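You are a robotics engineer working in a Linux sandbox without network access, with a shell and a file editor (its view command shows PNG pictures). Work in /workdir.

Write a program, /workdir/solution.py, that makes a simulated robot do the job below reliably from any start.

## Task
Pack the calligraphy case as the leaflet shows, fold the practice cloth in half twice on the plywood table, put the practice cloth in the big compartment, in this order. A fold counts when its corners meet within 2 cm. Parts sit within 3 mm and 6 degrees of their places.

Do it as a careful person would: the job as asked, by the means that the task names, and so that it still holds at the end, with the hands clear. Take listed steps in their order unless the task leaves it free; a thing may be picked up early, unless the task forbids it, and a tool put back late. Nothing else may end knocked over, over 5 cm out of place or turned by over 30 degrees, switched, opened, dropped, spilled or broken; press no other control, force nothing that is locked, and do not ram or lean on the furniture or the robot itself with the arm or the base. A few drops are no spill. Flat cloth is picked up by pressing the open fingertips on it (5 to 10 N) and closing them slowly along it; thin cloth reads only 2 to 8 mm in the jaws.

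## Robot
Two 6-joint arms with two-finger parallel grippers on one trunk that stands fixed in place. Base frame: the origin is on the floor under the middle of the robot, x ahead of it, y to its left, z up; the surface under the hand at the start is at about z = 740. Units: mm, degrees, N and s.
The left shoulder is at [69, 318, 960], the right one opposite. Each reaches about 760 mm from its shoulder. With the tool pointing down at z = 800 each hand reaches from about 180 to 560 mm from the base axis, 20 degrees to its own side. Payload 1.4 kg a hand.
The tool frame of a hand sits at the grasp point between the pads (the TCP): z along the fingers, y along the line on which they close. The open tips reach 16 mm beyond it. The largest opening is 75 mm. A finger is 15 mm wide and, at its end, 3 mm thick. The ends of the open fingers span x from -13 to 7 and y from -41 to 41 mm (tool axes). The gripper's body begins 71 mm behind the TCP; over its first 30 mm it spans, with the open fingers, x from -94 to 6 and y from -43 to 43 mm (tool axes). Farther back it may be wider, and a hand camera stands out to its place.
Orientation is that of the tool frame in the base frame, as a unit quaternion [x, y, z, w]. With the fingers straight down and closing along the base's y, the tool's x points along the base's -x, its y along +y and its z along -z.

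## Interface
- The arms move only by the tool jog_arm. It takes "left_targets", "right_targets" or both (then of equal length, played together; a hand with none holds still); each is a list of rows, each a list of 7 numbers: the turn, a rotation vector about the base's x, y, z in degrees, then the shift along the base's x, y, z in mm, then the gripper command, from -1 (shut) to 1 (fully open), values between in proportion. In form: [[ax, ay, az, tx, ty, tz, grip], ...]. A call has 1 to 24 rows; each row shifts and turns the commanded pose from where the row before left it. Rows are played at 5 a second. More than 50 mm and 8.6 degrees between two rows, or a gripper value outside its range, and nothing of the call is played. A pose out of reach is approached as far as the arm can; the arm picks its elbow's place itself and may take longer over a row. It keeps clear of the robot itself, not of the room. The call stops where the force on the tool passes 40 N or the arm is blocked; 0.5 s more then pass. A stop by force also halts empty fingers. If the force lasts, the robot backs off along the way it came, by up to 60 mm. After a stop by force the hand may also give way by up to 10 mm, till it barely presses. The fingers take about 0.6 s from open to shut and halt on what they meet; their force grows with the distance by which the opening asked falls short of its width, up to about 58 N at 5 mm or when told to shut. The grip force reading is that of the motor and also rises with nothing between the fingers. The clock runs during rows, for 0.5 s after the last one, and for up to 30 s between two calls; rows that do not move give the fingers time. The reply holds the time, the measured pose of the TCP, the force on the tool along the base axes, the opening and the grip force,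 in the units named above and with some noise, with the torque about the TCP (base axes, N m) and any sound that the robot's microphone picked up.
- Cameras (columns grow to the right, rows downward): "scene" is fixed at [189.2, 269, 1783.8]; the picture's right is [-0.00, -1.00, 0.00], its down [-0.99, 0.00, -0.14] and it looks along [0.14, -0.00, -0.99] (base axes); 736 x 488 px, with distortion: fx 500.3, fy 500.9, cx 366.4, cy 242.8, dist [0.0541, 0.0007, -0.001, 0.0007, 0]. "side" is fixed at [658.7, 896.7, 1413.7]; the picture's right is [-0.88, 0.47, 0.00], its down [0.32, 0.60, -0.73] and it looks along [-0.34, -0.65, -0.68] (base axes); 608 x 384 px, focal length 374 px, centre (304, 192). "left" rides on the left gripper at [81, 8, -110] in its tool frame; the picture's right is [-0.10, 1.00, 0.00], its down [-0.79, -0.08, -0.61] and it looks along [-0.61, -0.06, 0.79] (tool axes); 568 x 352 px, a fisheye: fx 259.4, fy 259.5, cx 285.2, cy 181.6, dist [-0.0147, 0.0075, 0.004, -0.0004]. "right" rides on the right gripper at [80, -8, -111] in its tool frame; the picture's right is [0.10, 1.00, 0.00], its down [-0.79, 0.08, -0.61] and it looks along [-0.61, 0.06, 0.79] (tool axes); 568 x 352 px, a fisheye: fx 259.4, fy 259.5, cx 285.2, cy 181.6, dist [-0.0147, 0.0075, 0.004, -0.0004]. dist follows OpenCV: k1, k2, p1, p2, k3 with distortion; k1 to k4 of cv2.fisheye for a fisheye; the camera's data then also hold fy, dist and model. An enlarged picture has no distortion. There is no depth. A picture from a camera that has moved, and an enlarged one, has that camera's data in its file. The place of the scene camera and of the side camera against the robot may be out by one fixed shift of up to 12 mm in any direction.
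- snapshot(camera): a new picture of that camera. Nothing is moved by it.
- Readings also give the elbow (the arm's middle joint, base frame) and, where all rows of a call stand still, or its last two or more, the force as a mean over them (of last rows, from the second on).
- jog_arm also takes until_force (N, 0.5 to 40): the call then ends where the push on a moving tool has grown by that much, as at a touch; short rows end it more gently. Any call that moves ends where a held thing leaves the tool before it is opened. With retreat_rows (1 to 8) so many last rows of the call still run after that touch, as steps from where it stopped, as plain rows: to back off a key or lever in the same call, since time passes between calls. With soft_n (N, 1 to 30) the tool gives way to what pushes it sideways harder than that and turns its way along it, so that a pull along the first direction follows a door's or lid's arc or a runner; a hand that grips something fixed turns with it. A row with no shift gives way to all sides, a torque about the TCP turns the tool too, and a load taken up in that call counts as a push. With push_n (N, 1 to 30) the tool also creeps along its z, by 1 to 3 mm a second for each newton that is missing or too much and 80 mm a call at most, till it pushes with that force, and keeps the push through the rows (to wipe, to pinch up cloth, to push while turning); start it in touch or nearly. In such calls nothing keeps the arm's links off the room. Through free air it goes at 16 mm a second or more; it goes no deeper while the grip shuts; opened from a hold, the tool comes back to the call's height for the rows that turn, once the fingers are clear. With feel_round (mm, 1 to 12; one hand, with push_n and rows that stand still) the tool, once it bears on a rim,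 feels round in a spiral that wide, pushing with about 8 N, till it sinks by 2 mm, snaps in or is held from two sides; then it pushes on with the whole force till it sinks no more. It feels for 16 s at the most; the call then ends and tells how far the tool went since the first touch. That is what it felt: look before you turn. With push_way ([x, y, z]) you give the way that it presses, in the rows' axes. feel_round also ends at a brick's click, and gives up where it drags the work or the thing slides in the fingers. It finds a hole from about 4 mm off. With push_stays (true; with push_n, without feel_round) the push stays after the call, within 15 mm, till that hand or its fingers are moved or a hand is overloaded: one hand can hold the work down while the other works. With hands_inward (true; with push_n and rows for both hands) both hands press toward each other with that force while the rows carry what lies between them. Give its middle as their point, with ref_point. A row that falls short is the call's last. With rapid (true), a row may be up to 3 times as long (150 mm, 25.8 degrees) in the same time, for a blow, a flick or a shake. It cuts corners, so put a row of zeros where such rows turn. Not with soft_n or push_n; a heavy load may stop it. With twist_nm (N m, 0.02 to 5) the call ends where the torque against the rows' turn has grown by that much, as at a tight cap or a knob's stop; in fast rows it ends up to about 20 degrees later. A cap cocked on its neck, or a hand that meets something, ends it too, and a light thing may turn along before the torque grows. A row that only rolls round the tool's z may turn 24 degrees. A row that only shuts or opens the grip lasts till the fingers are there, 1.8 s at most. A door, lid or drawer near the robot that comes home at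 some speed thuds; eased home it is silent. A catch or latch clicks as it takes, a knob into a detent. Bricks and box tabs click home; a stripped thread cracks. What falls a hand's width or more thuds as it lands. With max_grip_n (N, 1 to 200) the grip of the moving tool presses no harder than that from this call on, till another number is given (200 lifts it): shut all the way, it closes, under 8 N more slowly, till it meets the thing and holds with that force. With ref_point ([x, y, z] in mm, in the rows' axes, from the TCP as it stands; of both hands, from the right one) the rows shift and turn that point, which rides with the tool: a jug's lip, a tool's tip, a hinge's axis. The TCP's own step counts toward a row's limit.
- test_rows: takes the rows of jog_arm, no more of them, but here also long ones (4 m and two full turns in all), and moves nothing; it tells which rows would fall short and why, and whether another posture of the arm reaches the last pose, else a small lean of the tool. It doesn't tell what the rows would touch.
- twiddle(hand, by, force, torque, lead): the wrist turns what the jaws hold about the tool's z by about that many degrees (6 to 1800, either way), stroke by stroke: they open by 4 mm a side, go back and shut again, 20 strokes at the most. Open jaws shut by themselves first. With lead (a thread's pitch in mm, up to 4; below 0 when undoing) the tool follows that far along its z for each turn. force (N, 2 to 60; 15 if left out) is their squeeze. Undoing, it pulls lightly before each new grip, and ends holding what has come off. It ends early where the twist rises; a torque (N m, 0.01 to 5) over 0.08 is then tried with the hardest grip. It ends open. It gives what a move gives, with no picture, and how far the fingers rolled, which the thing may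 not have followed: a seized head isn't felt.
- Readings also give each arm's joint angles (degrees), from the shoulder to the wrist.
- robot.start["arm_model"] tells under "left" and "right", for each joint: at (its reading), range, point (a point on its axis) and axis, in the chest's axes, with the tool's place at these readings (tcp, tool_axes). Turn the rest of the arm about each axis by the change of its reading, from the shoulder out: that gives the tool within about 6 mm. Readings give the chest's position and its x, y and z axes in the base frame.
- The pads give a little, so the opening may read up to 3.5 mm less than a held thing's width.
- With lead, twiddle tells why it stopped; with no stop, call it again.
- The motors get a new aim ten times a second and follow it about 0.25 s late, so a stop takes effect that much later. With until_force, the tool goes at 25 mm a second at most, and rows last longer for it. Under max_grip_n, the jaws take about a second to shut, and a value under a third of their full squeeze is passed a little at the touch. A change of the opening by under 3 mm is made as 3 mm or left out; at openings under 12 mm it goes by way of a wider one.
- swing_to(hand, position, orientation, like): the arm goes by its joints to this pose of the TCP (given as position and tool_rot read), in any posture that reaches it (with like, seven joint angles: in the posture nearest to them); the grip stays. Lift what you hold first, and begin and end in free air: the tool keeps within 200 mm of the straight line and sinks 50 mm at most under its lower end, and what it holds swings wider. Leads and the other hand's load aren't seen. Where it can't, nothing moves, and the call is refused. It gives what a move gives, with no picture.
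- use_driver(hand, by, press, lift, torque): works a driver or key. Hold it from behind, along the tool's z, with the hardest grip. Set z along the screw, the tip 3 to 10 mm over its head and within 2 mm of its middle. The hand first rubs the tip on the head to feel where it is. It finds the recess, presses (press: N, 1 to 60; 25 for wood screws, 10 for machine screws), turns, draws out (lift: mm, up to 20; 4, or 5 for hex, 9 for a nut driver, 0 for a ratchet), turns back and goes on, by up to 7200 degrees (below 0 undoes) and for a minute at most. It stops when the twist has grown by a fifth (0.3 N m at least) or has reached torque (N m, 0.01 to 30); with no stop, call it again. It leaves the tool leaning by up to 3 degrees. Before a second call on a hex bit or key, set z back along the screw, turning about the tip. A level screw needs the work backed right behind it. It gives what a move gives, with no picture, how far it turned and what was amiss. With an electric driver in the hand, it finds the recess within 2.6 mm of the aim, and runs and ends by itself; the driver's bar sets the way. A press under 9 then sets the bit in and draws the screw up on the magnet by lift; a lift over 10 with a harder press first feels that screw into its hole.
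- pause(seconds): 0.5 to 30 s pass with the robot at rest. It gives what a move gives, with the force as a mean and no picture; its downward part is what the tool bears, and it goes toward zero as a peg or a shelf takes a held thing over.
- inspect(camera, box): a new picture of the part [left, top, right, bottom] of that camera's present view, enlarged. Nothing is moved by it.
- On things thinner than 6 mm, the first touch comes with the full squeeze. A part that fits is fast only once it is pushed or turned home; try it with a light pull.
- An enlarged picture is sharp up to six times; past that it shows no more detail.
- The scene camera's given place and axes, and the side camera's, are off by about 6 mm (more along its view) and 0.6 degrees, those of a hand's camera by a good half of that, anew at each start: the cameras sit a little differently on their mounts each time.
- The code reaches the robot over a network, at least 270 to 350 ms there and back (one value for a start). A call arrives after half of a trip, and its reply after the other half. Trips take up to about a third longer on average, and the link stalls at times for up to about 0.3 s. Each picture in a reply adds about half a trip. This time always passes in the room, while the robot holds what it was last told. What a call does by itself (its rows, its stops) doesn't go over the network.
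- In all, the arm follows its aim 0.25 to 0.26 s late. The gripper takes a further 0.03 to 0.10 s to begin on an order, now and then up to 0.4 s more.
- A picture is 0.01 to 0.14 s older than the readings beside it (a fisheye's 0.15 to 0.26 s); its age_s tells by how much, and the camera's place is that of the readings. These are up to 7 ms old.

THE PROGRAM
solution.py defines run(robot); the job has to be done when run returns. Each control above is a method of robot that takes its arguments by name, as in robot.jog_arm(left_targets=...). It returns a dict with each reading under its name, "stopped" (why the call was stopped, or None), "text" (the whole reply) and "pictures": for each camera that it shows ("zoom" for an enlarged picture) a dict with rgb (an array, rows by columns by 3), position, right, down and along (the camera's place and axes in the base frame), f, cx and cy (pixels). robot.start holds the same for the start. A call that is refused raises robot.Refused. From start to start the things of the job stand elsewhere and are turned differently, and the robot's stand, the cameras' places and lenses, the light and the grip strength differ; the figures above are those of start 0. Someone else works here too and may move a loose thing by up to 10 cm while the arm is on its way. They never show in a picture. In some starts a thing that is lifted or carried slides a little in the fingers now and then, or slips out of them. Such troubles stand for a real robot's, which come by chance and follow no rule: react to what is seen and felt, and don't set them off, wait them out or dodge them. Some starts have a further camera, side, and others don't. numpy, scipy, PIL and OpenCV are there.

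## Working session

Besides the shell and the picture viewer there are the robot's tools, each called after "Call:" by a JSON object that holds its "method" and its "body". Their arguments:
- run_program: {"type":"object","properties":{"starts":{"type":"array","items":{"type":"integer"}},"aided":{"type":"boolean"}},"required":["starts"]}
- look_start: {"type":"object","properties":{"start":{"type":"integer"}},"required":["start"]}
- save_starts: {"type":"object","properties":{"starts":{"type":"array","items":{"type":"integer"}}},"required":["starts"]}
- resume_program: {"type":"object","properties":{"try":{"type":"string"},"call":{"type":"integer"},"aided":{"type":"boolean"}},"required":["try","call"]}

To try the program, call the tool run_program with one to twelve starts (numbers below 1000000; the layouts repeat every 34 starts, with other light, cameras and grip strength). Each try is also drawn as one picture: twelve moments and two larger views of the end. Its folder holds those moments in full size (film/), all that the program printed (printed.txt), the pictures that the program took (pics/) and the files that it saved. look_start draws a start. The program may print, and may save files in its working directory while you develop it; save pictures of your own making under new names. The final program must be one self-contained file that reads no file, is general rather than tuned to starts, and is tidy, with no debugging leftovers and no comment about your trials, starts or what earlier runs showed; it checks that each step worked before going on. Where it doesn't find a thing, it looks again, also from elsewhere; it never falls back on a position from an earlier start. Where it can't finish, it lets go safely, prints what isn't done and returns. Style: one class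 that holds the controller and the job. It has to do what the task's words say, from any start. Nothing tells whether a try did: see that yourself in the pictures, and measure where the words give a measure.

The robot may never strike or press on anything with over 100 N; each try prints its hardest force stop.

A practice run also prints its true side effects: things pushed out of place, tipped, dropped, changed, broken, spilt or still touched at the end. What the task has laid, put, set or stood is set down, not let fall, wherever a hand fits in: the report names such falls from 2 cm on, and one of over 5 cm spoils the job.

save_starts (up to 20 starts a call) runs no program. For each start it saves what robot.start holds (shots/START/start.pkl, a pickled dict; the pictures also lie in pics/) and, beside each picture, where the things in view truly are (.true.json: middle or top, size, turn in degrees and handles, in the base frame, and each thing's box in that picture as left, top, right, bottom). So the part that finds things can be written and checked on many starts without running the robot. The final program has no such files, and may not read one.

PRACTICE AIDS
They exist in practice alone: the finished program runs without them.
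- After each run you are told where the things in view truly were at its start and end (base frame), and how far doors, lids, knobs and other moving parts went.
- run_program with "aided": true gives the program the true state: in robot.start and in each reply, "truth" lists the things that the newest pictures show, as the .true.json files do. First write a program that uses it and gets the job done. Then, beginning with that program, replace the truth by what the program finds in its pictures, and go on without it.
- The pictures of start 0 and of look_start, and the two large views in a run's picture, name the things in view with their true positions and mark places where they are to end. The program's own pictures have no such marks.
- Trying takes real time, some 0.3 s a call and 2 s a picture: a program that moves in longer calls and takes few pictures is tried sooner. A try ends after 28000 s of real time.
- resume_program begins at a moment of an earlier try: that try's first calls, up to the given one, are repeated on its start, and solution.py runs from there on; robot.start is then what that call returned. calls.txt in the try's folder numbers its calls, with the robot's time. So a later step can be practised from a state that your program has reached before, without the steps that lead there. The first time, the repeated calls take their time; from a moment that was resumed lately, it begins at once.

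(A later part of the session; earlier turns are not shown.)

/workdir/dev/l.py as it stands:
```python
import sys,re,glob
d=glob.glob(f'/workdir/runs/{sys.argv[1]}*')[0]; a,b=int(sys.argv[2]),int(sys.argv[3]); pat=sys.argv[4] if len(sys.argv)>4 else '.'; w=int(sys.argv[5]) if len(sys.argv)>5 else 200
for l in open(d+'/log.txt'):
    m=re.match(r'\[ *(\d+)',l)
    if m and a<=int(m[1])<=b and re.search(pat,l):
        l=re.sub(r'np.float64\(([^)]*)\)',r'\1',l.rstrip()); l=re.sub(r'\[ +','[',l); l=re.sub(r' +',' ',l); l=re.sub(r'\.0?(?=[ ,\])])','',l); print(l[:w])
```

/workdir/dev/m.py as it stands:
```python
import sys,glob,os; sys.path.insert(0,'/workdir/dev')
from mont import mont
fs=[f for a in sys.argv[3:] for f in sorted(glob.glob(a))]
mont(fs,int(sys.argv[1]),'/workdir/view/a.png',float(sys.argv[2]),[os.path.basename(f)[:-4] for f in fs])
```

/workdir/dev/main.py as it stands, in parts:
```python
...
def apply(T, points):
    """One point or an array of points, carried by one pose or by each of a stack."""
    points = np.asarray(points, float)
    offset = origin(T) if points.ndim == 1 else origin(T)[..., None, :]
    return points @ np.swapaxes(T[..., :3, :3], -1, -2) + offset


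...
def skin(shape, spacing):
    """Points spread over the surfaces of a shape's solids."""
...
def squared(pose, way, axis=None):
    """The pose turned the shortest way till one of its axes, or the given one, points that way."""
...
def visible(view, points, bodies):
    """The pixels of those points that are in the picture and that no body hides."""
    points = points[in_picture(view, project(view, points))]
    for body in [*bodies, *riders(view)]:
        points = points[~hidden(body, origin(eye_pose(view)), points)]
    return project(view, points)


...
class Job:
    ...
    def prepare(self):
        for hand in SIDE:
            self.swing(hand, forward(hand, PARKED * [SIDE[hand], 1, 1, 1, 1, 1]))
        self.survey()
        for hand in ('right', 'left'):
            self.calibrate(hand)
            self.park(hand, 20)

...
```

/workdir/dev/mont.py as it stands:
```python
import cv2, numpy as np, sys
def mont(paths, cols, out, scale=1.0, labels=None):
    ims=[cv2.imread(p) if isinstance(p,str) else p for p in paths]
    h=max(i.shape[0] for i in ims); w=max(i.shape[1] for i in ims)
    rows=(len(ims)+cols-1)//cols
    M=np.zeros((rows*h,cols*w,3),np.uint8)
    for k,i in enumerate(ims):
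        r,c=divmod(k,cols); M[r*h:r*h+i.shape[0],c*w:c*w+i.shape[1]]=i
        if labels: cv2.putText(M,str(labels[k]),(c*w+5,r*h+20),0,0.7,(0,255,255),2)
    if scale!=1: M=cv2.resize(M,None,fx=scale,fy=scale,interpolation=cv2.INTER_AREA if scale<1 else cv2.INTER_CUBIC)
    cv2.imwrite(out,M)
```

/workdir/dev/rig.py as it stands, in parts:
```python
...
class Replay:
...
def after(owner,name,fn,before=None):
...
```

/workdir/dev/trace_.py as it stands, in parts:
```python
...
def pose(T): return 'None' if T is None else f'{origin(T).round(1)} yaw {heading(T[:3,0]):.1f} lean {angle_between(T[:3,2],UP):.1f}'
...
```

Call:
{"method": "run_program", "body": {"starts": [35,0,13,33,2], "aided": true}}

```text
start 35: the program ran to its end; ended at 1027 s after 593 calls; force stops 0; side effects: none; picture: runs/015_start35/film.png
truly, at the start (base frame, mm): beige writing brush middle [413.0, 428.0, 764.0], turned -90.0 degrees; brass paperweight middle [324.0, 514.0, 755.0], turned 175.0 degrees; brown writing brush middle [413.0, 388.0, 764.0], turned -90.0 degrees; brass paperweight middle [436.0, 490.0, 758.0], turned 83.0 degrees; ink stone middle [263.0, 242.0, 758.0], turned 175.0 degrees; black ink bottle middle [401.0, 340.0, 782.0], turned 24.0 degrees; stone seal middle [563.0, 237.0, 768.0], turned 34.0 degrees; seal paste pot middle [546.0, 291.0, 760.0], turned -90.0 degrees; ink stone cover middle [422.0, 244.0, 755.0], turned 174.0 degrees; paste pot cover middle [548.0, 367.0, 763.0], turned -90.0 degrees; practice cloth middle [414.0, 70.0, 741.0], its own corners [[240.0, 214.0, 741.0], [237.0, -60.0, 741.0], [580.0, -68.0, 741.0], [583.0, 205.0, 741.0]], 100% lying open; plywood table top [598.0, 55.0, 740.0], turned 90.0 degrees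; big compartment top [398.0, -195.0, 744.0], turned -90.0 degrees; calligraphy parts board middle [413.0, 375.0, 750.0], turned -90.0 degrees; calligraphy case middle [398.0, -290.0, 753.0], turned -90.0 degrees
truly, at the end (base frame, mm): beige writing brush middle [401.0, -299.0, 763.0], turned -90.0 degrees; brass paperweight middle [390.0, 582.0, 749.0], turned 168.0 degrees; brown writing brush middle [398.0, -328.0, 763.0], turned -90.0 degrees; brass paperweight middle [436.0, 490.0, 758.0], turned 83.0 degrees; ink stone middle [333.0, -425.0, 763.0], turned 90.0 degrees; black ink bottle middle [423.0, -406.0, 785.0], turned -68.0 degrees; stone seal middle [423.0, -454.0, 780.0], turned -90.0 degrees; seal paste pot middle [485.0, -427.0, 763.0], turned 86.0 degrees; ink stone cover middle [332.0, -425.0, 775.0], turned -89.0 degrees; paste pot cover middle [486.0, -426.0, 781.0], turned 151.0 degrees; practice cloth middle [414.0, 70.0, 741.0], its own corners [[240.0, 214.0, 741.0], [237.0, -59.0, 741.0], [580.0, -68.0, 741.0], [583.0, 205.0, 741.0]], 100% lying open; plywood table top [598.0, 55.0, 740.0], turned 90.0 degrees; big compartment top [398.0, -195.0, 744.0], turned -90.0 degrees; calligraphy case middle [398.0, -290.0, 753.0], turned -90.0 degrees; blue letter tile middle [438.0, -639.0, 780.0], turned -90.0 degrees; calligraphy parts board middle [413.0, 375.0, 750.0], turned -90.0 degrees
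FAILED paperweight the paperweight was not found 253
FAILED paperweight the paperweight was not found 292

start 0: the program ran to its end; ended at 794 s after 446 calls; force stops 0; side effects: none; picture: runs/015_start0/film.png
truly, at the start (base frame, mm): beige writing brush middle [413.0, 578.0, 764.0], turned -90.0 degrees; brass paperweight middle [363.0, 670.0, 748.0], turned 84.0 degrees; brown writing brush middle [413.0, 538.0, 764.0], turned -90.0 degrees; brass paperweight middle [473.0, 623.0, 758.0], turned -90.0 degrees; ink stone middle [256.0, 414.0, 760.0], turned 9.0 degrees; black ink bottle middle [486.0, 493.0, 782.0], turned -90.0 degrees; stone seal middle [459.0, 388.0, 768.0], turned 10.0 degrees; seal paste pot middle [567.0, 606.0, 760.0], turned 93.0 degrees; ink stone cover middle [408.0, 455.0, 757.0], turned -90.0 degrees; paste pot cover middle [551.0, 484.0, 763.0], turned -132.0 degrees; practice cloth middle [414.0, 219.0, 741.0], its own corners [[240.0, 364.0, 741.0], [237.0, 90.0, 741.0], [580.0, 82.0, 741.0], [583.0, 355.0, 741.0]], 100% lying open; plywood table top [598.0, 205.0, 740.0], turned 90.0 degrees; big compartment top [398.0, -45.0, 744.0], turned -90.0 degrees; calligraphy case middle [398.0, -140.0, 753.0], turned -90.0 degrees; calligraphy parts board middle [413.0, 525.0, 750.0], turned -90.0 degrees
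truly, at the end (base frame, mm): beige writing brush middle [399.0, -149.0, 763.0], turned -90.0 degrees; brass paperweight middle [363.0, 670.0, 748.0], turned 84.0 degrees; brown writing brush middle [399.0, -179.0, 763.0], turned -90.0 degrees; brass paperweight middle [473.0, 623.0, 758.0], turned -90.0 degrees; ink stone middle [333.0, -276.0, 763.0], turned -90.0 degrees; black ink bottle middle [422.0, -256.0, 785.0], turned -32.0 degrees; stone seal middle [422.0, -304.0, 780.0], turned -90.0 degrees; seal paste pot middle [483.0, -278.0, 763.0], turned -27.0 degrees; ink stone cover middle [332.0, -276.0, 775.0], turned 90.0 degrees; paste pot cover middle [484.0, -277.0, 781.0], turned 138.0 degrees; practice cloth middle [414.0, 219.0, 741.0], its own corners [[240.0, 364.0, 741.0], [237.0, 90.0, 741.0], [580.0, 82.0, 741.0], [583.0, 355.0, 741.0]], 100% lying open; plywood table top [598.0, 205.0, 740.0], turned 90.0 degrees; big compartment top [398.0, -45.0, 744.0], turned -90.0 degrees; calligraphy case middle [398.0, -140.0, 753.0], turned -90.0 degrees; blue letter tile middle [438.0, -489.0, 780.0], turned -90.0 degrees; sign post middle [498.0, -517.0, 810.0], turned -90.0 degrees
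FAILED paperweight no hand can take the paperweight where it lies 129
FAILED paperweight no hand can take the paperweight where it lies 129

start 13: the program ran to its end; ended at 633 s after 392 calls; force stops 1, the hardest at 40 N; side effects: cal brush is still touched; picture: runs/015_start13/film.png
truly, at the start (base frame, mm): beige writing brush middle [411.0, 567.0, 764.0], turned -91.0 degrees; brass paperweight middle [252.0, 634.0, 758.0], turned -110.0 degrees; brown writing brush middle [411.0, 527.0, 764.0], turned -91.0 degrees; brass paperweight middle [453.0, 649.0, 756.0], turned -2.0 degrees; ink stone middle [297.0, 446.0, 760.0], turned -91.0 degrees; black ink bottle middle [522.0, 686.0, 756.0], turned 1.0 degrees; stone seal middle [288.0, 383.0, 768.0], turned 176.0 degrees; seal paste pot middle [564.0, 438.0, 760.0], turned -158.0 degrees; ink stone cover middle [404.0, 445.0, 757.0], turned -91.0 degrees; paste pot cover middle [545.0, 504.0, 763.0], turned -91.0 degrees; practice cloth middle [414.0, 219.0, 741.0], its own corners [[240.0, 364.0, 741.0], [237.0, 90.0, 741.0], [580.0, 82.0, 741.0], [583.0, 355.0, 741.0]], 100% lying open; plywood table top [598.0, 205.0, 740.0], turned 90.0 degrees; big compartment top [398.0, -45.0, 744.0], turned -90.0 degrees; calligraphy case middle [398.0, -140.0, 753.0], turned -90.0 degrees; calligraphy parts board middle [410.0, 515.0, 750.0], turned -91.0 degrees
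truly, at the end (base frame, mm): beige writing brush middle [402.0, -144.0, 763.0], turned -91.0 degrees; brass paperweight middle [252.0, 634.0, 758.0], turned -110.0 degrees; brown writing brush middle [408.0, -173.0, 775.0], turned 90.0 degrees; brass paperweight middle [453.0, 649.0, 756.0], turned -2.0 degrees; ink stone middle [297.0, 446.0, 760.0], turned -91.0 degrees; black ink bottle middle [522.0, 686.0, 756.0], turned 1.0 degrees; stone seal middle [288.0, 383.0, 768.0], turned 176.0 degrees; seal paste pot middle [564.0, 438.0, 760.0], turned -158.0 degrees; ink stone cover middle [404.0, 444.0, 757.0], turned -91.0 degrees; paste pot cover middle [545.0, 504.0, 763.0], turned -91.0 degrees; practice cloth middle [414.0, 219.0, 741.0], its own corners [[240.0, 364.0, 741.0], [237.0, 90.0, 741.0], [580.0, 82.0, 741.0], [583.0, 355.0, 741.0]], 100% lying open; plywood table top [598.0, 205.0, 740.0], turned 90.0 degrees; big compartment top [402.0, -41.0, 744.0], turned -91.0 degrees; calligraphy case middle [400.0, -136.0, 753.0], turned -91.0 degrees; calligraphy parts board middle [410.0, 514.0, 750.0], turned -91.0 degrees; blue letter tile middle [438.0, -489.0, 780.0], turned -90.0 degrees
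/workdir/dev/main.py:1238: RuntimeWarning: covariance is not symmetric positive-semidefinite.
  scatter = self.random.multivariate_normal(np.zeros(6), doubt) * min(attempt, 2) * 0.6
/workdir/dev/rig.py:66: RuntimeWarning: invalid value encountered in sqrt
  def pre(s,hand,view,*a,**k): LAST.n=0; return view.carrier.pose,time.process_time(),np.sqrt(np.diag(s.tool_doubt(hand)[1]))
/workdir/dev/main.py:1234: RuntimeWarning: invalid value encountered in sqrt
  spread = np.sqrt(np.diag(doubt))
FAILED ValueError('cannot convert float NaN to integer') at call 392

start 33: the program ran to its end; ended at 975 s after 661 calls; force stops 0; side effects: cal pot is still touched; picture: runs/015_start33/film.png
truly, at the start (base frame, mm): beige writing brush middle [413.0, 528.0, 764.0], turned -90.0 degrees; brass paperweight middle [265.0, 436.0, 758.0], turned -58.0 degrees; brown writing brush middle [413.0, 488.0, 764.0], turned -90.0 degrees; brass paperweight middle [405.0, 613.0, 749.0], turned 84.0 degrees; ink stone middle [283.0, 341.0, 758.0], turned 12.0 degrees; black ink bottle middle [265.0, 532.0, 782.0], turned -39.0 degrees; stone seal middle [628.0, 529.0, 750.0], turned 137.0 degrees; seal paste pot middle [593.0, 584.0, 756.0], turned 157.0 degrees; ink stone cover middle [408.0, 405.0, 757.0], turned -90.0 degrees; paste pot cover middle [548.0, 467.0, 763.0], turned -90.0 degrees; practice cloth middle [414.0, 169.0, 741.0], its own corners [[240.0, 314.0, 741.0], [237.0, 40.0, 741.0], [581.0, 32.0, 741.0], [583.0, 305.0, 741.0]], 100% lying open; plywood table top [598.0, 155.0, 740.0], turned 90.0 degrees; big compartment top [398.0, -95.0, 744.0], turned -90.0 degrees; calligraphy case middle [398.0, -190.0, 753.0], turned -90.0 degrees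; calligraphy parts board middle [413.0, 475.0, 750.0], turned -90.0 degrees
truly, at the end (base frame, mm): beige writing brush middle [393.0, -202.0, 763.0], turned -88.0 degrees; brass paperweight middle [265.0, 436.0, 758.0], turned -58.0 degrees; brown writing brush middle [394.0, -231.0, 763.0], turned -88.0 degrees; brass paperweight middle [405.0, 613.0, 749.0], turned 84.0 degrees; ink stone middle [283.0, 340.0, 758.0], turned 12.0 degrees; black ink bottle middle [265.0, 532.0, 782.0], turned -39.0 degrees; stone seal middle [628.0, 529.0, 750.0], turned 137.0 degrees; seal paste pot middle [121.0, 575.0, 985.0], turned -168.0 degrees; ink stone cover middle [408.0, 405.0, 757.0], turned -90.0 degrees; paste pot cover middle [548.0, 467.0, 763.0], turned -90.0 degrees; practice cloth middle [478.0, 41.0, 751.0], its own corners [[415.0, 247.0, 741.0], [302.0, 10.0, 741.0], [519.0, -116.0, 741.0], [579.0, -26.0, 741.0]], 59% lying open; plywood table top [598.0, 155.0, 740.0], turned 90.0 degrees; big compartment top [386.0, -98.0, 744.0], turned -88.0 degrees; letter rail middle [371.0, -602.0, 759.0], turned -90.0 degrees; blue letter tile middle [436.0, -540.0, 781.0], turned -90.0 degrees; orange letter tile middle [438.0, -581.0, 780.0], turned -90.0 degrees
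FAILED paperweight the paperweight would not go into its place 369
FAILED paperweight the paperweight would not go into its place 635
FAILED paste pot the case or the parts board was not found 661

start 2: the program ran to its end; ended at 924 s after 544 calls; force stops 0; side effects: none; picture: runs/015_start2/film.png
truly, at the start (base frame, mm): beige writing brush middle [413.0, 528.0, 764.0], turned -90.0 degrees; brass paperweight middle [342.0, 627.0, 749.0], turned 76.0 degrees; brown writing brush middle [413.0, 488.0, 764.0], turned -90.0 degrees; brass paperweight middle [545.0, 603.0, 756.0], turned 53.0 degrees; ink stone middle [312.0, 361.0, 760.0], turned -161.0 degrees; black ink bottle middle [486.0, 443.0, 782.0], turned -90.0 degrees; stone seal middle [486.0, 380.0, 777.0], turned -90.0 degrees; seal paste pot middle [546.0, 391.0, 760.0], turned -90.0 degrees; ink stone cover middle [408.0, 405.0, 757.0], turned -90.0 degrees; paste pot cover middle [548.0, 467.0, 763.0], turned -90.0 degrees; practice cloth middle [414.0, 169.0, 741.0], its own corners [[240.0, 314.0, 741.0], [237.0, 40.0, 741.0], [580.0, 32.0, 741.0], [583.0, 305.0, 741.0]], 100% lying open; plywood table top [598.0, 155.0, 740.0], turned 90.0 degrees; big compartment top [398.0, -95.0, 744.0], turned -90.0 degrees; calligraphy case middle [398.0, -190.0, 753.0], turned -90.0 degrees; calligraphy parts board middle [413.0, 475.0, 750.0], turned -90.0 degrees
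truly, at the end (base frame, mm): beige writing brush middle [405.0, -198.0, 763.0], turned -90.0 degrees; brass paperweight middle [342.0, 627.0, 749.0], turned 76.0 degrees; brown writing brush middle [399.0, -229.0, 763.0], turned -90.0 degrees; brass paperweight middle [545.0, 603.0, 756.0], turned 53.0 degrees; ink stone middle [335.0, -326.0, 763.0], turned -89.0 degrees; black ink bottle middle [423.0, -306.0, 785.0], turned -60.0 degrees; stone seal middle [423.0, -354.0, 780.0], turned 91.0 degrees; seal paste pot middle [484.0, -328.0, 763.0], turned 174.0 degrees; ink stone cover middle [334.0, -325.0, 775.0], turned 91.0 degrees; paste pot cover middle [483.0, -328.0, 781.0], turned -176.0 degrees; practice cloth middle [414.0, 169.0, 741.0], its own corners [[240.0, 314.0, 741.0], [237.0, 40.0, 741.0], [580.0, 32.0, 741.0], [583.0, 305.0, 741.0]], 100% lying open; plywood table top [598.0, 155.0, 740.0], turned 90.0 degrees; big compartment top [398.0, -95.0, 744.0], turned -90.0 degrees; calligraphy case middle [399.0, -190.0, 753.0], turned -90.0 degrees; blue letter tile middle [438.0, -539.0, 780.0], turned -90.0 degrees; sign post middle [498.0, -567.0, 810.0], turned -90.0 degrees
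FAILED beige brush no hand can take the beige brush where it lies 130
FAILED paperweight no hand can take the paperweight where it lies 199
FAILED paperweight no hand can take the paperweight where it lies 199
/workdir/dev/main.py:1238: RuntimeWarning: covariance is not symmetric positive-semidefinite.
  scatter = self.random.multivariate_normal(np.zeros(6), doubt) * min(attempt, 2) * 0.6
```

```bash
cd /workdir; for s in 35 0 2; do echo == $s; python dev/l.py 015_start$s 0 300 "paperweight|Error" 215 | sed 's/true.*//' | grep -v "merit 0\.[0-4]" | grep -v SURVEY | head -14; done
```

```text
== 35
[10 4] recognise paperweight merit 0.97 [(1, 0), (0.62, 0.73), (0.76, 0.68), (0.77, 0.73)] [317 511.1 785 ] yaw -160.6 lean 90 moved None 
[11 4] recognise paperweight merit 0.58 [(0.56, 0), (0.5, 0), (0.71, 0), (0.62, 0.22), (0.67, 0.22)] [714 680.7 785 ] yaw 125.4 lean 90 moved None 
[14 4] recognise paperweight merit 0.63 [(0.54, 0), (0.52, 0), (0.53, 0), (0.58, 0.33), (0.73, 0.22)] [719.7 688.2 785 ] yaw 59.3 lean 90 moved None 
[213 346] PLAN paperweight left grasp [-9.7 0 16.1] cost 2 tool [301 512 795] tilt 52 q [75 35 59 -108 -50 109]
[218 357] PICK paperweight False gap 45.3
[237 383] recognise paperweight merit 0.53 [(1, 0), (0.42, 0.28), (0.63, 0.19), (0.6, 0.2)] [388.2 558.1 785 ] yaw -18.5 lean 90 moved None 
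[237 383] recognise paperweight merit 0.59 [(0.55, 0), (0.56, 0), (0.42, 0), (0.35, 0.62), (0.48, 0.69)] [570.7 670.8 785 ] yaw 6.5 lean 90 moved None 
[253 417] recognise paperweight merit 0.60 [(1, 0), (0.67, 0.24), (0.6, 0.1), (0.67, 0.19)] [396.6 563.8 785 ] yaw -40.2 lean 90 moved None 
[261 425] recognise paperweight merit 0.54 [(0.54, 0), (0.53, 0), (0.61, 0), (0.54, 0.28), (0.51, 0.43)] [744.1 652.6 785 ] yaw 64.5 lean 90 moved None 
[262 425] recognise paperweight merit 0.75 [(0.68, 0.5), (0.61, 0.45), (0.67, 0.45), (0.57, 0), (0.59, 0)] [591.1 661.9 785 ] yaw 62.1 lean 90 moved None 
[265 425] recognise paperweight merit 0.53 [(0.59, 0), (0.48, 0), (0.55, 0), (0.5, 0.25), (0.32, 0)] [738 653.3 785 ] yaw -33.9 lean 90 moved None 
[266 425] recognise paperweight merit 0.66 [(0.49, 0), (0.51, 0), (0.49, 0), (0.49, 0.33), (0.6, 0.32)] [675.8 649.4 785 ] yaw -80.9 lean 90 moved None 
[277 446] recognise paperweight merit 0.56 [(1, 0), (0.7, 0.03), (0.67, 0.2), (0.61, 0.19)] [387.7 557.8 785 ] yaw 13.2 lean 90 moved None 
[292 479] recognise paperweight merit 0.65 [(0.97, 0), (0.73, 0.25), (0.72, 0.17), (0.73, 0.08)] [396.3 563.8 785 ] yaw 40 lean 90 moved None 
== 0
[11 4] recognise paperweight merit 0.77 [(0.63, 0), (0.62, 0), (0.51, 0), (0.63, 0.53), (0.61, 0.53)] [731.9 801.3 785 ] yaw 178.8 lean 90 moved None 
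[14 4] recognise paperweight merit 0.81 [(0.6, 0), (0.47, 0), (0.59, 0), (0.69, 0.59), (0.54, 0.5)] [695 805.6 785 ] yaw 167.2 lean 90 moved None 
== 2
[14 4] recognise paperweight merit 0.75 [(0.48, 0), (0.54, 0), (0.52, 0), (0.53, 0.66), (0.62, 0.66)] [587.5 770.5 785 ] yaw 45.2 lean 90 moved None 
[17 4] recognise paperweight merit 0.74 [(0.72, 0), (0.66, 0), (0.53, 0.54), (0.57, 0.58), (0.64, 0.57)] [578.4 800.9 785 ] yaw -108.5 lean 90 moved None 
[172 286] PLAN paperweight left grasp [18.7 -9.5 0 ] cost 12 ASKEW [21 1 6 -2 0 -2] tool [587 760 769] tilt 53 q [39 79 -50 -79 19 24]
[176 295] PICK paperweight False gap 44.8
[187 305] recognise paperweight merit 0.73 [(0.54, 0), (0.53, 0), (0.54, 0), (0.63, 0.58), (0.57, 0.59)] [751.5 767.1 785 ] yaw 89.1 lean 90 moved None 
[190 305] recognise paperweight merit 0.73 [(0.58, 0.55), (0.52, 0), (0.59, 0.43), (0.66, 0.49), (0.44, 0)] [794 774 785] yaw 165.8 lean 90 moved None 
```

```bash
cd /workdir/dev; cat > t29.py <<'E'
from trace_ import *
R=Replay('/workdir/runs/015_start35',until=10); j=Job(R)
def dbg(r,part,view,others):
    if part.shape.polished:
        points = apply(part.pose, part.skin[::1 + len(part.skin) // 400]); top = squared(part.pose, UP)[2, :3] @ part.pose[:3, :3].T
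        h=points@top; p=points[h>h.max()-1]; print(r,top,len(p),len(visible(view,p,[part,*others])),np.unique(h.round())[-4:])
after(M,'agreement',dbg)
try: j.prepare()
except Done: pass
E
python t29.py | tail -5 | cut -c1-200;cd ..; python dev/l.py 015_start13 60 130 "PLAN|PICK|PACKED|INSERT|hold|dest|STOP|Error|aim|recog|False" 190 | sed 's/cpu.*//; s/True/T/g; s/true.*//'
```

```text
0.0 [0.05 0.14 0.99] 8 8 [842. 843. 844. 845.]
0.7317031 [ 0. -0.  1.] 25 25 [821. 824. 827. 830.]
0.67647123 [0. 0. 1.] 25 25 [821. 824. 827. 830.]
0.7345722 [0. 0. 1.] 25 25 [821. 824. 827. 830.]
[ 10     4] recognise paperweight merit 0.97 [(1.0, 0.0), (0.62, 0.73), (0.76, 0.68), (0.77, 0.73)] [317.  511.1 785. ] yaw -160.6 lean 90.0 moved None true [([324.0, 514.0, 755.0], 175.0, 8), ([436.0
[62 88] hold left T [121] [0.97] change [0.19 0.37 0.12 0.02 -0.27 -0.21] 
[67 98] recognise beige brush merit 0.91 [(0.93, 0.29), (0.93, 0.29), (0.93, 0.29), (0.8, 0.29), (0.37, 0.14)] [397.4 -3.5 750.3] yaw 0.3 lean 0.4 moved [-0.3 0.9 -0.2] 
[67 98] PLAN beige brush right grasp [-8 0 11.5] cost 0 tool [389 -4 762] tilt 0 q [40 54 -14 -40 0 -40]
[70 107] recognise beige brush merit 0.91 [(0.94, 0.26), (0.96, 0.26), (0.95, 0.26), (0.8, 0.26), (0.24, 0.06)] [397.2 -3.6 750.2] yaw 0.2 lean 0.7 moved [-0.2 -0 -0.2] 
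[75 116] hold right T [127] [0.97] change [-0.1 0.97 -0.02 0.46 0.17 -0.01] 
[75 116] PICK beige brush T gap 10.6
[76 118] dest [0.5 -9 27.5] yaw 0 lean 0 T
[78 121] hold right T [130] [0.98] change [0.05 0.25 0.1 0.02 -0.12 -0.02] beside 1.20 above 32.4 off [-0.14 0.72 -0.45 0.59 0.14 31.11] 
[80 124] hold right T [127] [0.95] change [-0.04 0.27 -0.06 0.01 0.02 -0.16] beside 4.40 above 13.9 off [0.65 -0.9 -0.18 3.08 2.62 12.27] 
[80 124] aim mm [8.25 -0.08 -0.83 0.43]
[82 127] hold right T [128] [0.95] change [-0.03 0.18 -0.04 -0 0.01 -0.15] beside 4.05 above 14.1 off [0.35 -0.8 -0.19 3.52 1.45 12.67] 
[82 127] aim mm [8.77 -0.42 0.44 0.4 ]
[84 130] hold right T [129] [0.98] change [0.01 -0.4 -0 -0.02 0.02 0.14] beside 0.69 above 5.5 off [-0.09 -0.17 0.26 0.15 0.2 5.14] 
[84 130] INSERT beige brush T
[87 135] recognise beige brush merit 0.90 [(0.81, 0.35), (0.89, 0.32), (0.82, 0.35), (0.88, 0.33)] [396.7 -148.8 762.7] yaw 0.2 lean 0.3 moved [-0.3 0.2 -0.3] 
[87 135] PACKED beige brush beside 0.54 above 0.25
[87 135] PLAN brown brush left grasp [-8 0 11.5] cost 0 tool [399 528 775] tilt 0 q [31 52 -10 -41 0 -31]
[90 142] recognise brown brush merit 1.06 [(0.97, 0.42), (0.96, 0.43)] [407.8 527.4 763.9] yaw -0.8 lean 0.1 moved [0.7 -0.7 -0.1] 
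[96 151] hold left T [124] [0.97] change [-0.04 -1.53 -0.32 -0.32 0.02 0.04] 
[96 151] PICK brown brush T gap 10.6
[97 154] dest [-0 135 10] yaw 0 lean 0 False
[100 161] hold left T [124] [0.97] change [-0.06 0.13 0.12 0.03 0.05 0.09] 
[105 170] recognise brown brush merit 0.98 [(0.92, 0.39), (0.9, 0.39)] [396.1 -4 749.9] yaw -0.1 lean 0 moved [-1.2 2 0.1] 
[105 170] PLAN brown brush right grasp [-8 0 11.5] cost 0 tool [388 -4 761] tilt 0 q [41 55 -15 -40 1 -41]
[108 179] recognise brown brush merit 0.90 [(0.84, 0.39), (0.83, 0.39), (0.8, 0.39), (0.8, 0.4)] [397.9 -3.9 749.9] yaw -0.1 lean 0.1 moved [1.9 0.1 0 ] 
[111 186] STOP jog_arm time_s: 186.3 | left_position: [322.4, 394.6, 1003.9] | left_tool_rot: [-0.186, 0.982, 0.005, 0.021] | left_contact_force: [0, 0.1, -0.3] | left_mean force: [0.8, 0.16
[113 188] hold right T [119] [0.95] change [-0.12 -1.95 -0.03 -0.39 0.28 0.01] 
[113 188] PICK brown brush T gap 10.6
[114 190] dest [0.5 -39 27.5] yaw 0 lean 0 T
[116 194] hold right T [137] [0.94] change [0.46 10.61 -0.76 0.96 -0.65 -1.9 ] beside 4.51 above 55 off [-0.46 11.45 0.08 -1.78 -0.24 34.06] 
[118 200] hold right T [140] [0.94] change [0.02 0.62 0.14 0.09 -0.07 -0.03] beside 1.36 above 14.3 off [-0.05 -0.04 -0.08 0.86 -0.91 14.28] 
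[118 200] aim mm [10.87 -4.97 1.4 0.04]
[120 202] hold right T [139] [0.93] change [0.01 0.02 0.03 -0.05 -0.04 -0.15] beside 1.43 above 14.8 off [0.11 0.03 -0.08 0.87 -1 14.72] 
[120 202] aim mm [11.37 -5.23 1.48 0.03]
[122 205] hold right T [138] [0.92] change [-0.01 0.04 -0.01 -0.04 -0.03 -0.15] beside 1.34 above 14.8 off [0.11 0.06 -0.03 0.88 -0.96 14.71] 
[122 205] aim mm [11.36 -5.19 1.41 -0.06]
[124 207] hold right T [140] [0.9] change [-0.02 0.59 -0.07 0.08 -0.01 -0.04] beside 1.55 above 15.7 off [0.23 0.63 0.28 1.03 -0.54 14.56] 
[124 207] aim mm [11.16 -4.78 0.85 -0.61]
[126 209] hold right T [140] [0.91] change [-0.03 0.27 -0.05 0.02 0.03 -0.07] beside 1.83 above 16.1 off [0.25 0.85 0.36 1.27 -0.52 14.55] 
[126 209] aim mm [11.15 -4.54 0.87 -0.75]
[128 212] hold right T [140] [0.88] change [-0.01 0.04 -0.01 -0.02 0 -0.09] beside 1.88 above 16.2 off [0.24 0.86 0.42 1.4 -0.31 14.56] 
[128 212] aim mm [11.15 -4.32 0.68 -0.86]
[130 214] hold right T [140] [0.9] change [0 0.04 0.01 -0.02 -0.02 -0.08] beside 1.85 above 16.2 off [0.22 0.82 0.47 1.38 -0.22 14.72] 
[130 214] aim mm [11.34 -4.39 0.57 -0.94]
```

```bash
cd /workdir; python dev/l.py 015_start13 114 123 "move|hold" 330 | sed 's/cpu.*true/true/; s/True/T/g';  python dev/l.py 015_start13 130 400 "PLAN|PICK|PACKED|INSERT|dest|STOP|Error|recog|False" 130 | head -20; python dev/m.py 3 0.55 runs/015_start13/ov/0113* runs/015_start13/ov/0116* runs/015_start13/ov/0120*
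```

```text
[114 190] move right to [389.6 -6.6 796.2] err [-0.8 -1.2 -4.4] [-0.4 0.6 0 ] lead [-0.3 -2.2 -0.5 0.4 -0 0.6] gap 10.6
[115 194] move right to [389 -179.3 809.8] err [-0.4 0.7 -1.7] [-0 0.8 -0.6] lead [0.1 -1 0.6 -0.6 -0.2 0.5] gap 10.6
[116 194] hold right T [137] [0.94] change [0.46 10.61 -0.76 0.96 -0.65 -1.9 ] beside 4.51 above 55 off [-0.46 11.45 0.08 -1.78 -0.24 34.06] true [([398, -179, 796], -92, 93)] est [395.3 -179.2 797.1] yaw 0.1 lean 11.5
[117 200] move right to [391.4 -177.1 783.2] err [-1.7 -2.4 2.6] [-0.4 0.4 0.2] lead [0.6 1.4 0.7 -1.5 -0.5 -1 ] gap 10.6
[118 200] hold right T [140] [0.94] change [0.02 0.62 0.14 0.09 -0.07 -0.03] beside 1.36 above 14.3 off [-0.05 -0.04 -0.08 0.86 -0.91 14.28] true [([401, -180, 776], -89, 83)] est [398 -179.9 777.3] yaw -0 lean 0.1
[119 202] move right to [392.9 -176.5 786 ] err [-2.9 -3 0.8] [-0.5 0.8 -0.1] lead [0.2 0 -0.1 -1.8 0.9 -0.2] gap 10.6
[120 202] hold right T [139] [0.93] change [0.01 0.02 0.03 -0.05 -0.04 -0.15] beside 1.43 above 14.8 off [0.11 0.03 -0.08 0.87 -1 14.72] true [([401, -180, 776], -89, 83)] est [398 -180 777.7] yaw -0 lean 0.1
[121 205] move right to [393.1 -176.5 786.3] err [-3.7 -3 -0 ] [-0.8 1 -0 ] lead [0.1 -0.2 -0 -2.2 1.2 -0.1] gap 10.6
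[122 205] hold right T [138] [0.92] change [-0.01 0.04 -0.01 -0.04 -0.03 -0.15] beside 1.34 above 14.8 off [0.11 0.06 -0.03 0.88 -0.96 14.71] true [([401, -179, 776], -89, 83)] est [398 -179.9 777.7] yaw 0 lean 0.1
[123 207] move right to [393 -176.5 786.2] err [-3.7 -2.6 -0.1] [-0.7 0.9 0.2] lead [0.1 -0.1 -0.1 -2.3 1.2 -0.3] gap 10.6
[167 261] localise right False tries 4 [629 9] [0.47 0.32] corr [0 0 0 0 0 0] sd [0.08 0.09 0.1 0.43 0.3 0.21] cpu 0.47
[167 261] INSERT brown brush False
[168 265] dest [-0 135 10] yaw 0 lean 0 False
[178 284] recognise brown brush merit 1.06 [(0.94, 0.47), (0.55, 0.4)] [394.5 4.7 749.9] yaw 0.1 lean 0 moved [-3.6 1.9 -9.9] true
[178 284] PLAN brown brush right grasp [-8 0 11.5] cost 0 tool [386 5 761] tilt 0 q [42 56 -17 -39 2 -42]
[180 287] recognise brown brush merit 1.00 [(0.91, 0.42), (0.9, 0.42)] [394.5 5.1 749.9] yaw 0.5 lean 0.1 moved [-0 0.4 0 ] true [
[187 301] recognise brown brush merit 0.99 [(0.91, 0.41), (0.87, 0.41)] [397.5 6.6 749.9] yaw 0.2 lean 0 moved [3.1 1.5 0 ] true [
[187 301] PICK brown brush False gap 35.8
[187 301] PLAN brown brush right grasp [-10.1 0 12.1] cost 0 tool [387 7 762] tilt 7 q [44 51 -8 -48 -3 -44]
[189 304] recognise brown brush merit 0.88 [(0.78, 0.45), (0.72, 0.44), (0.72, 0.43), (0.71, 0.45)] [394.2 5.6 749.9] yaw 0.7 lean
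[196 316] recognise brown brush merit 1.03 [(0.93, 0.45), (0.87, 0.44)] [386.5 6.2 749.9] yaw 0.2 lean 0 moved [-7.7 0.6 -0 ] true
[196 316] PICK brown brush False gap 35.8
[196 316] PLAN brown brush right grasp [-5.9 0 12.1] cost 0 tool [381 6 762] tilt 7 q [41 61 -26 -29 7 -40]
[198 319] recognise brown brush merit 0.95 [(0.86, 0.4), (0.9, 0.38)] [386.7 7.2 749.8] yaw 0.4 lean 0.4 moved [0.2 1 -0.1] true [
[206 332] PICK brown brush True gap 10.6
[207 335] dest [0.5 -39 27.5] yaw 0 lean 0 True
[215 347] INSERT brown brush True
[218 352] recognise brown brush merit 0.86 [(0.82, 0.36), (0.52, 0.42), (0.75, 0.37), (0.6, 0.38)] [399.8 -178.4 767.9] yaw -0.1 l
[218 352] PLAN brown brush right grasp [-5.9 0 12.1] cost 0 tool [394 -178 780] tilt 7 q [19 43 5 -41 4 -18]
[220 355] recognise brown brush merit 0.92 [(0.55, 0.42), (0.85, 0.4), (0.69, 0.39), (0.65, 0.4)] [399.5 -178.3 767.6] yaw -0 lean
```

View /workdir/view/a.png

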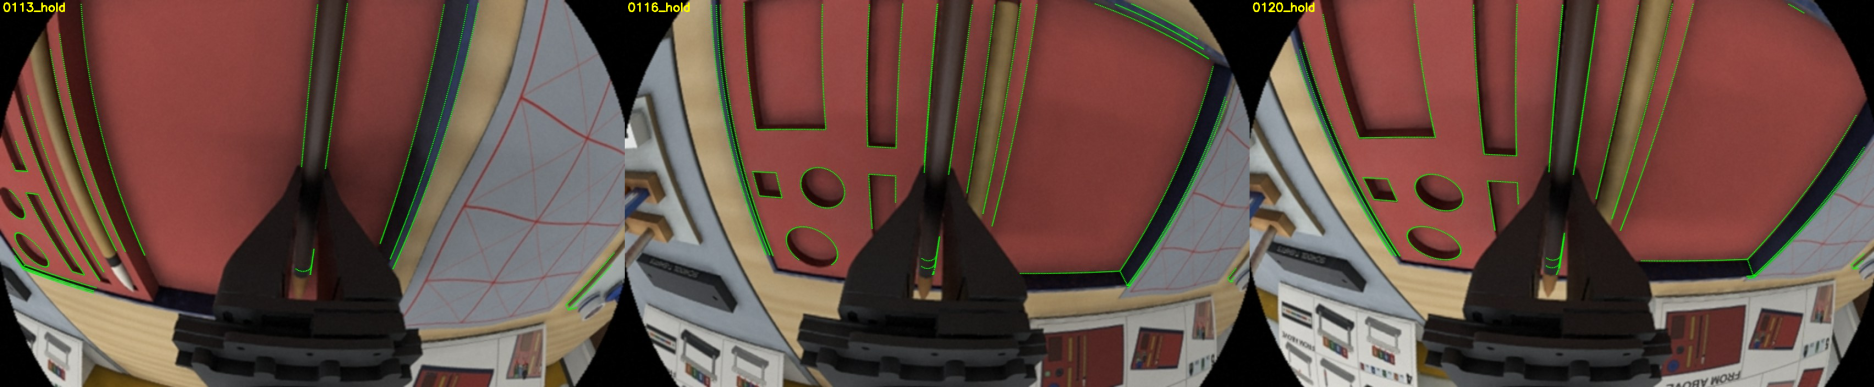

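```bash
cd /workdir; ls; wc -l src/*
```

```text
dev
pics
runs
shots
solution.py
src
start0
view
  188 src/10_geometry.py
  295 src/20_vision.py
  192 src/30_things.py
   51 src/35_ground.py
  267 src/37_search.py
  337 src/40_control.py
   75 src/50_find.py
  332 src/60_parts.py
 1737 total
```

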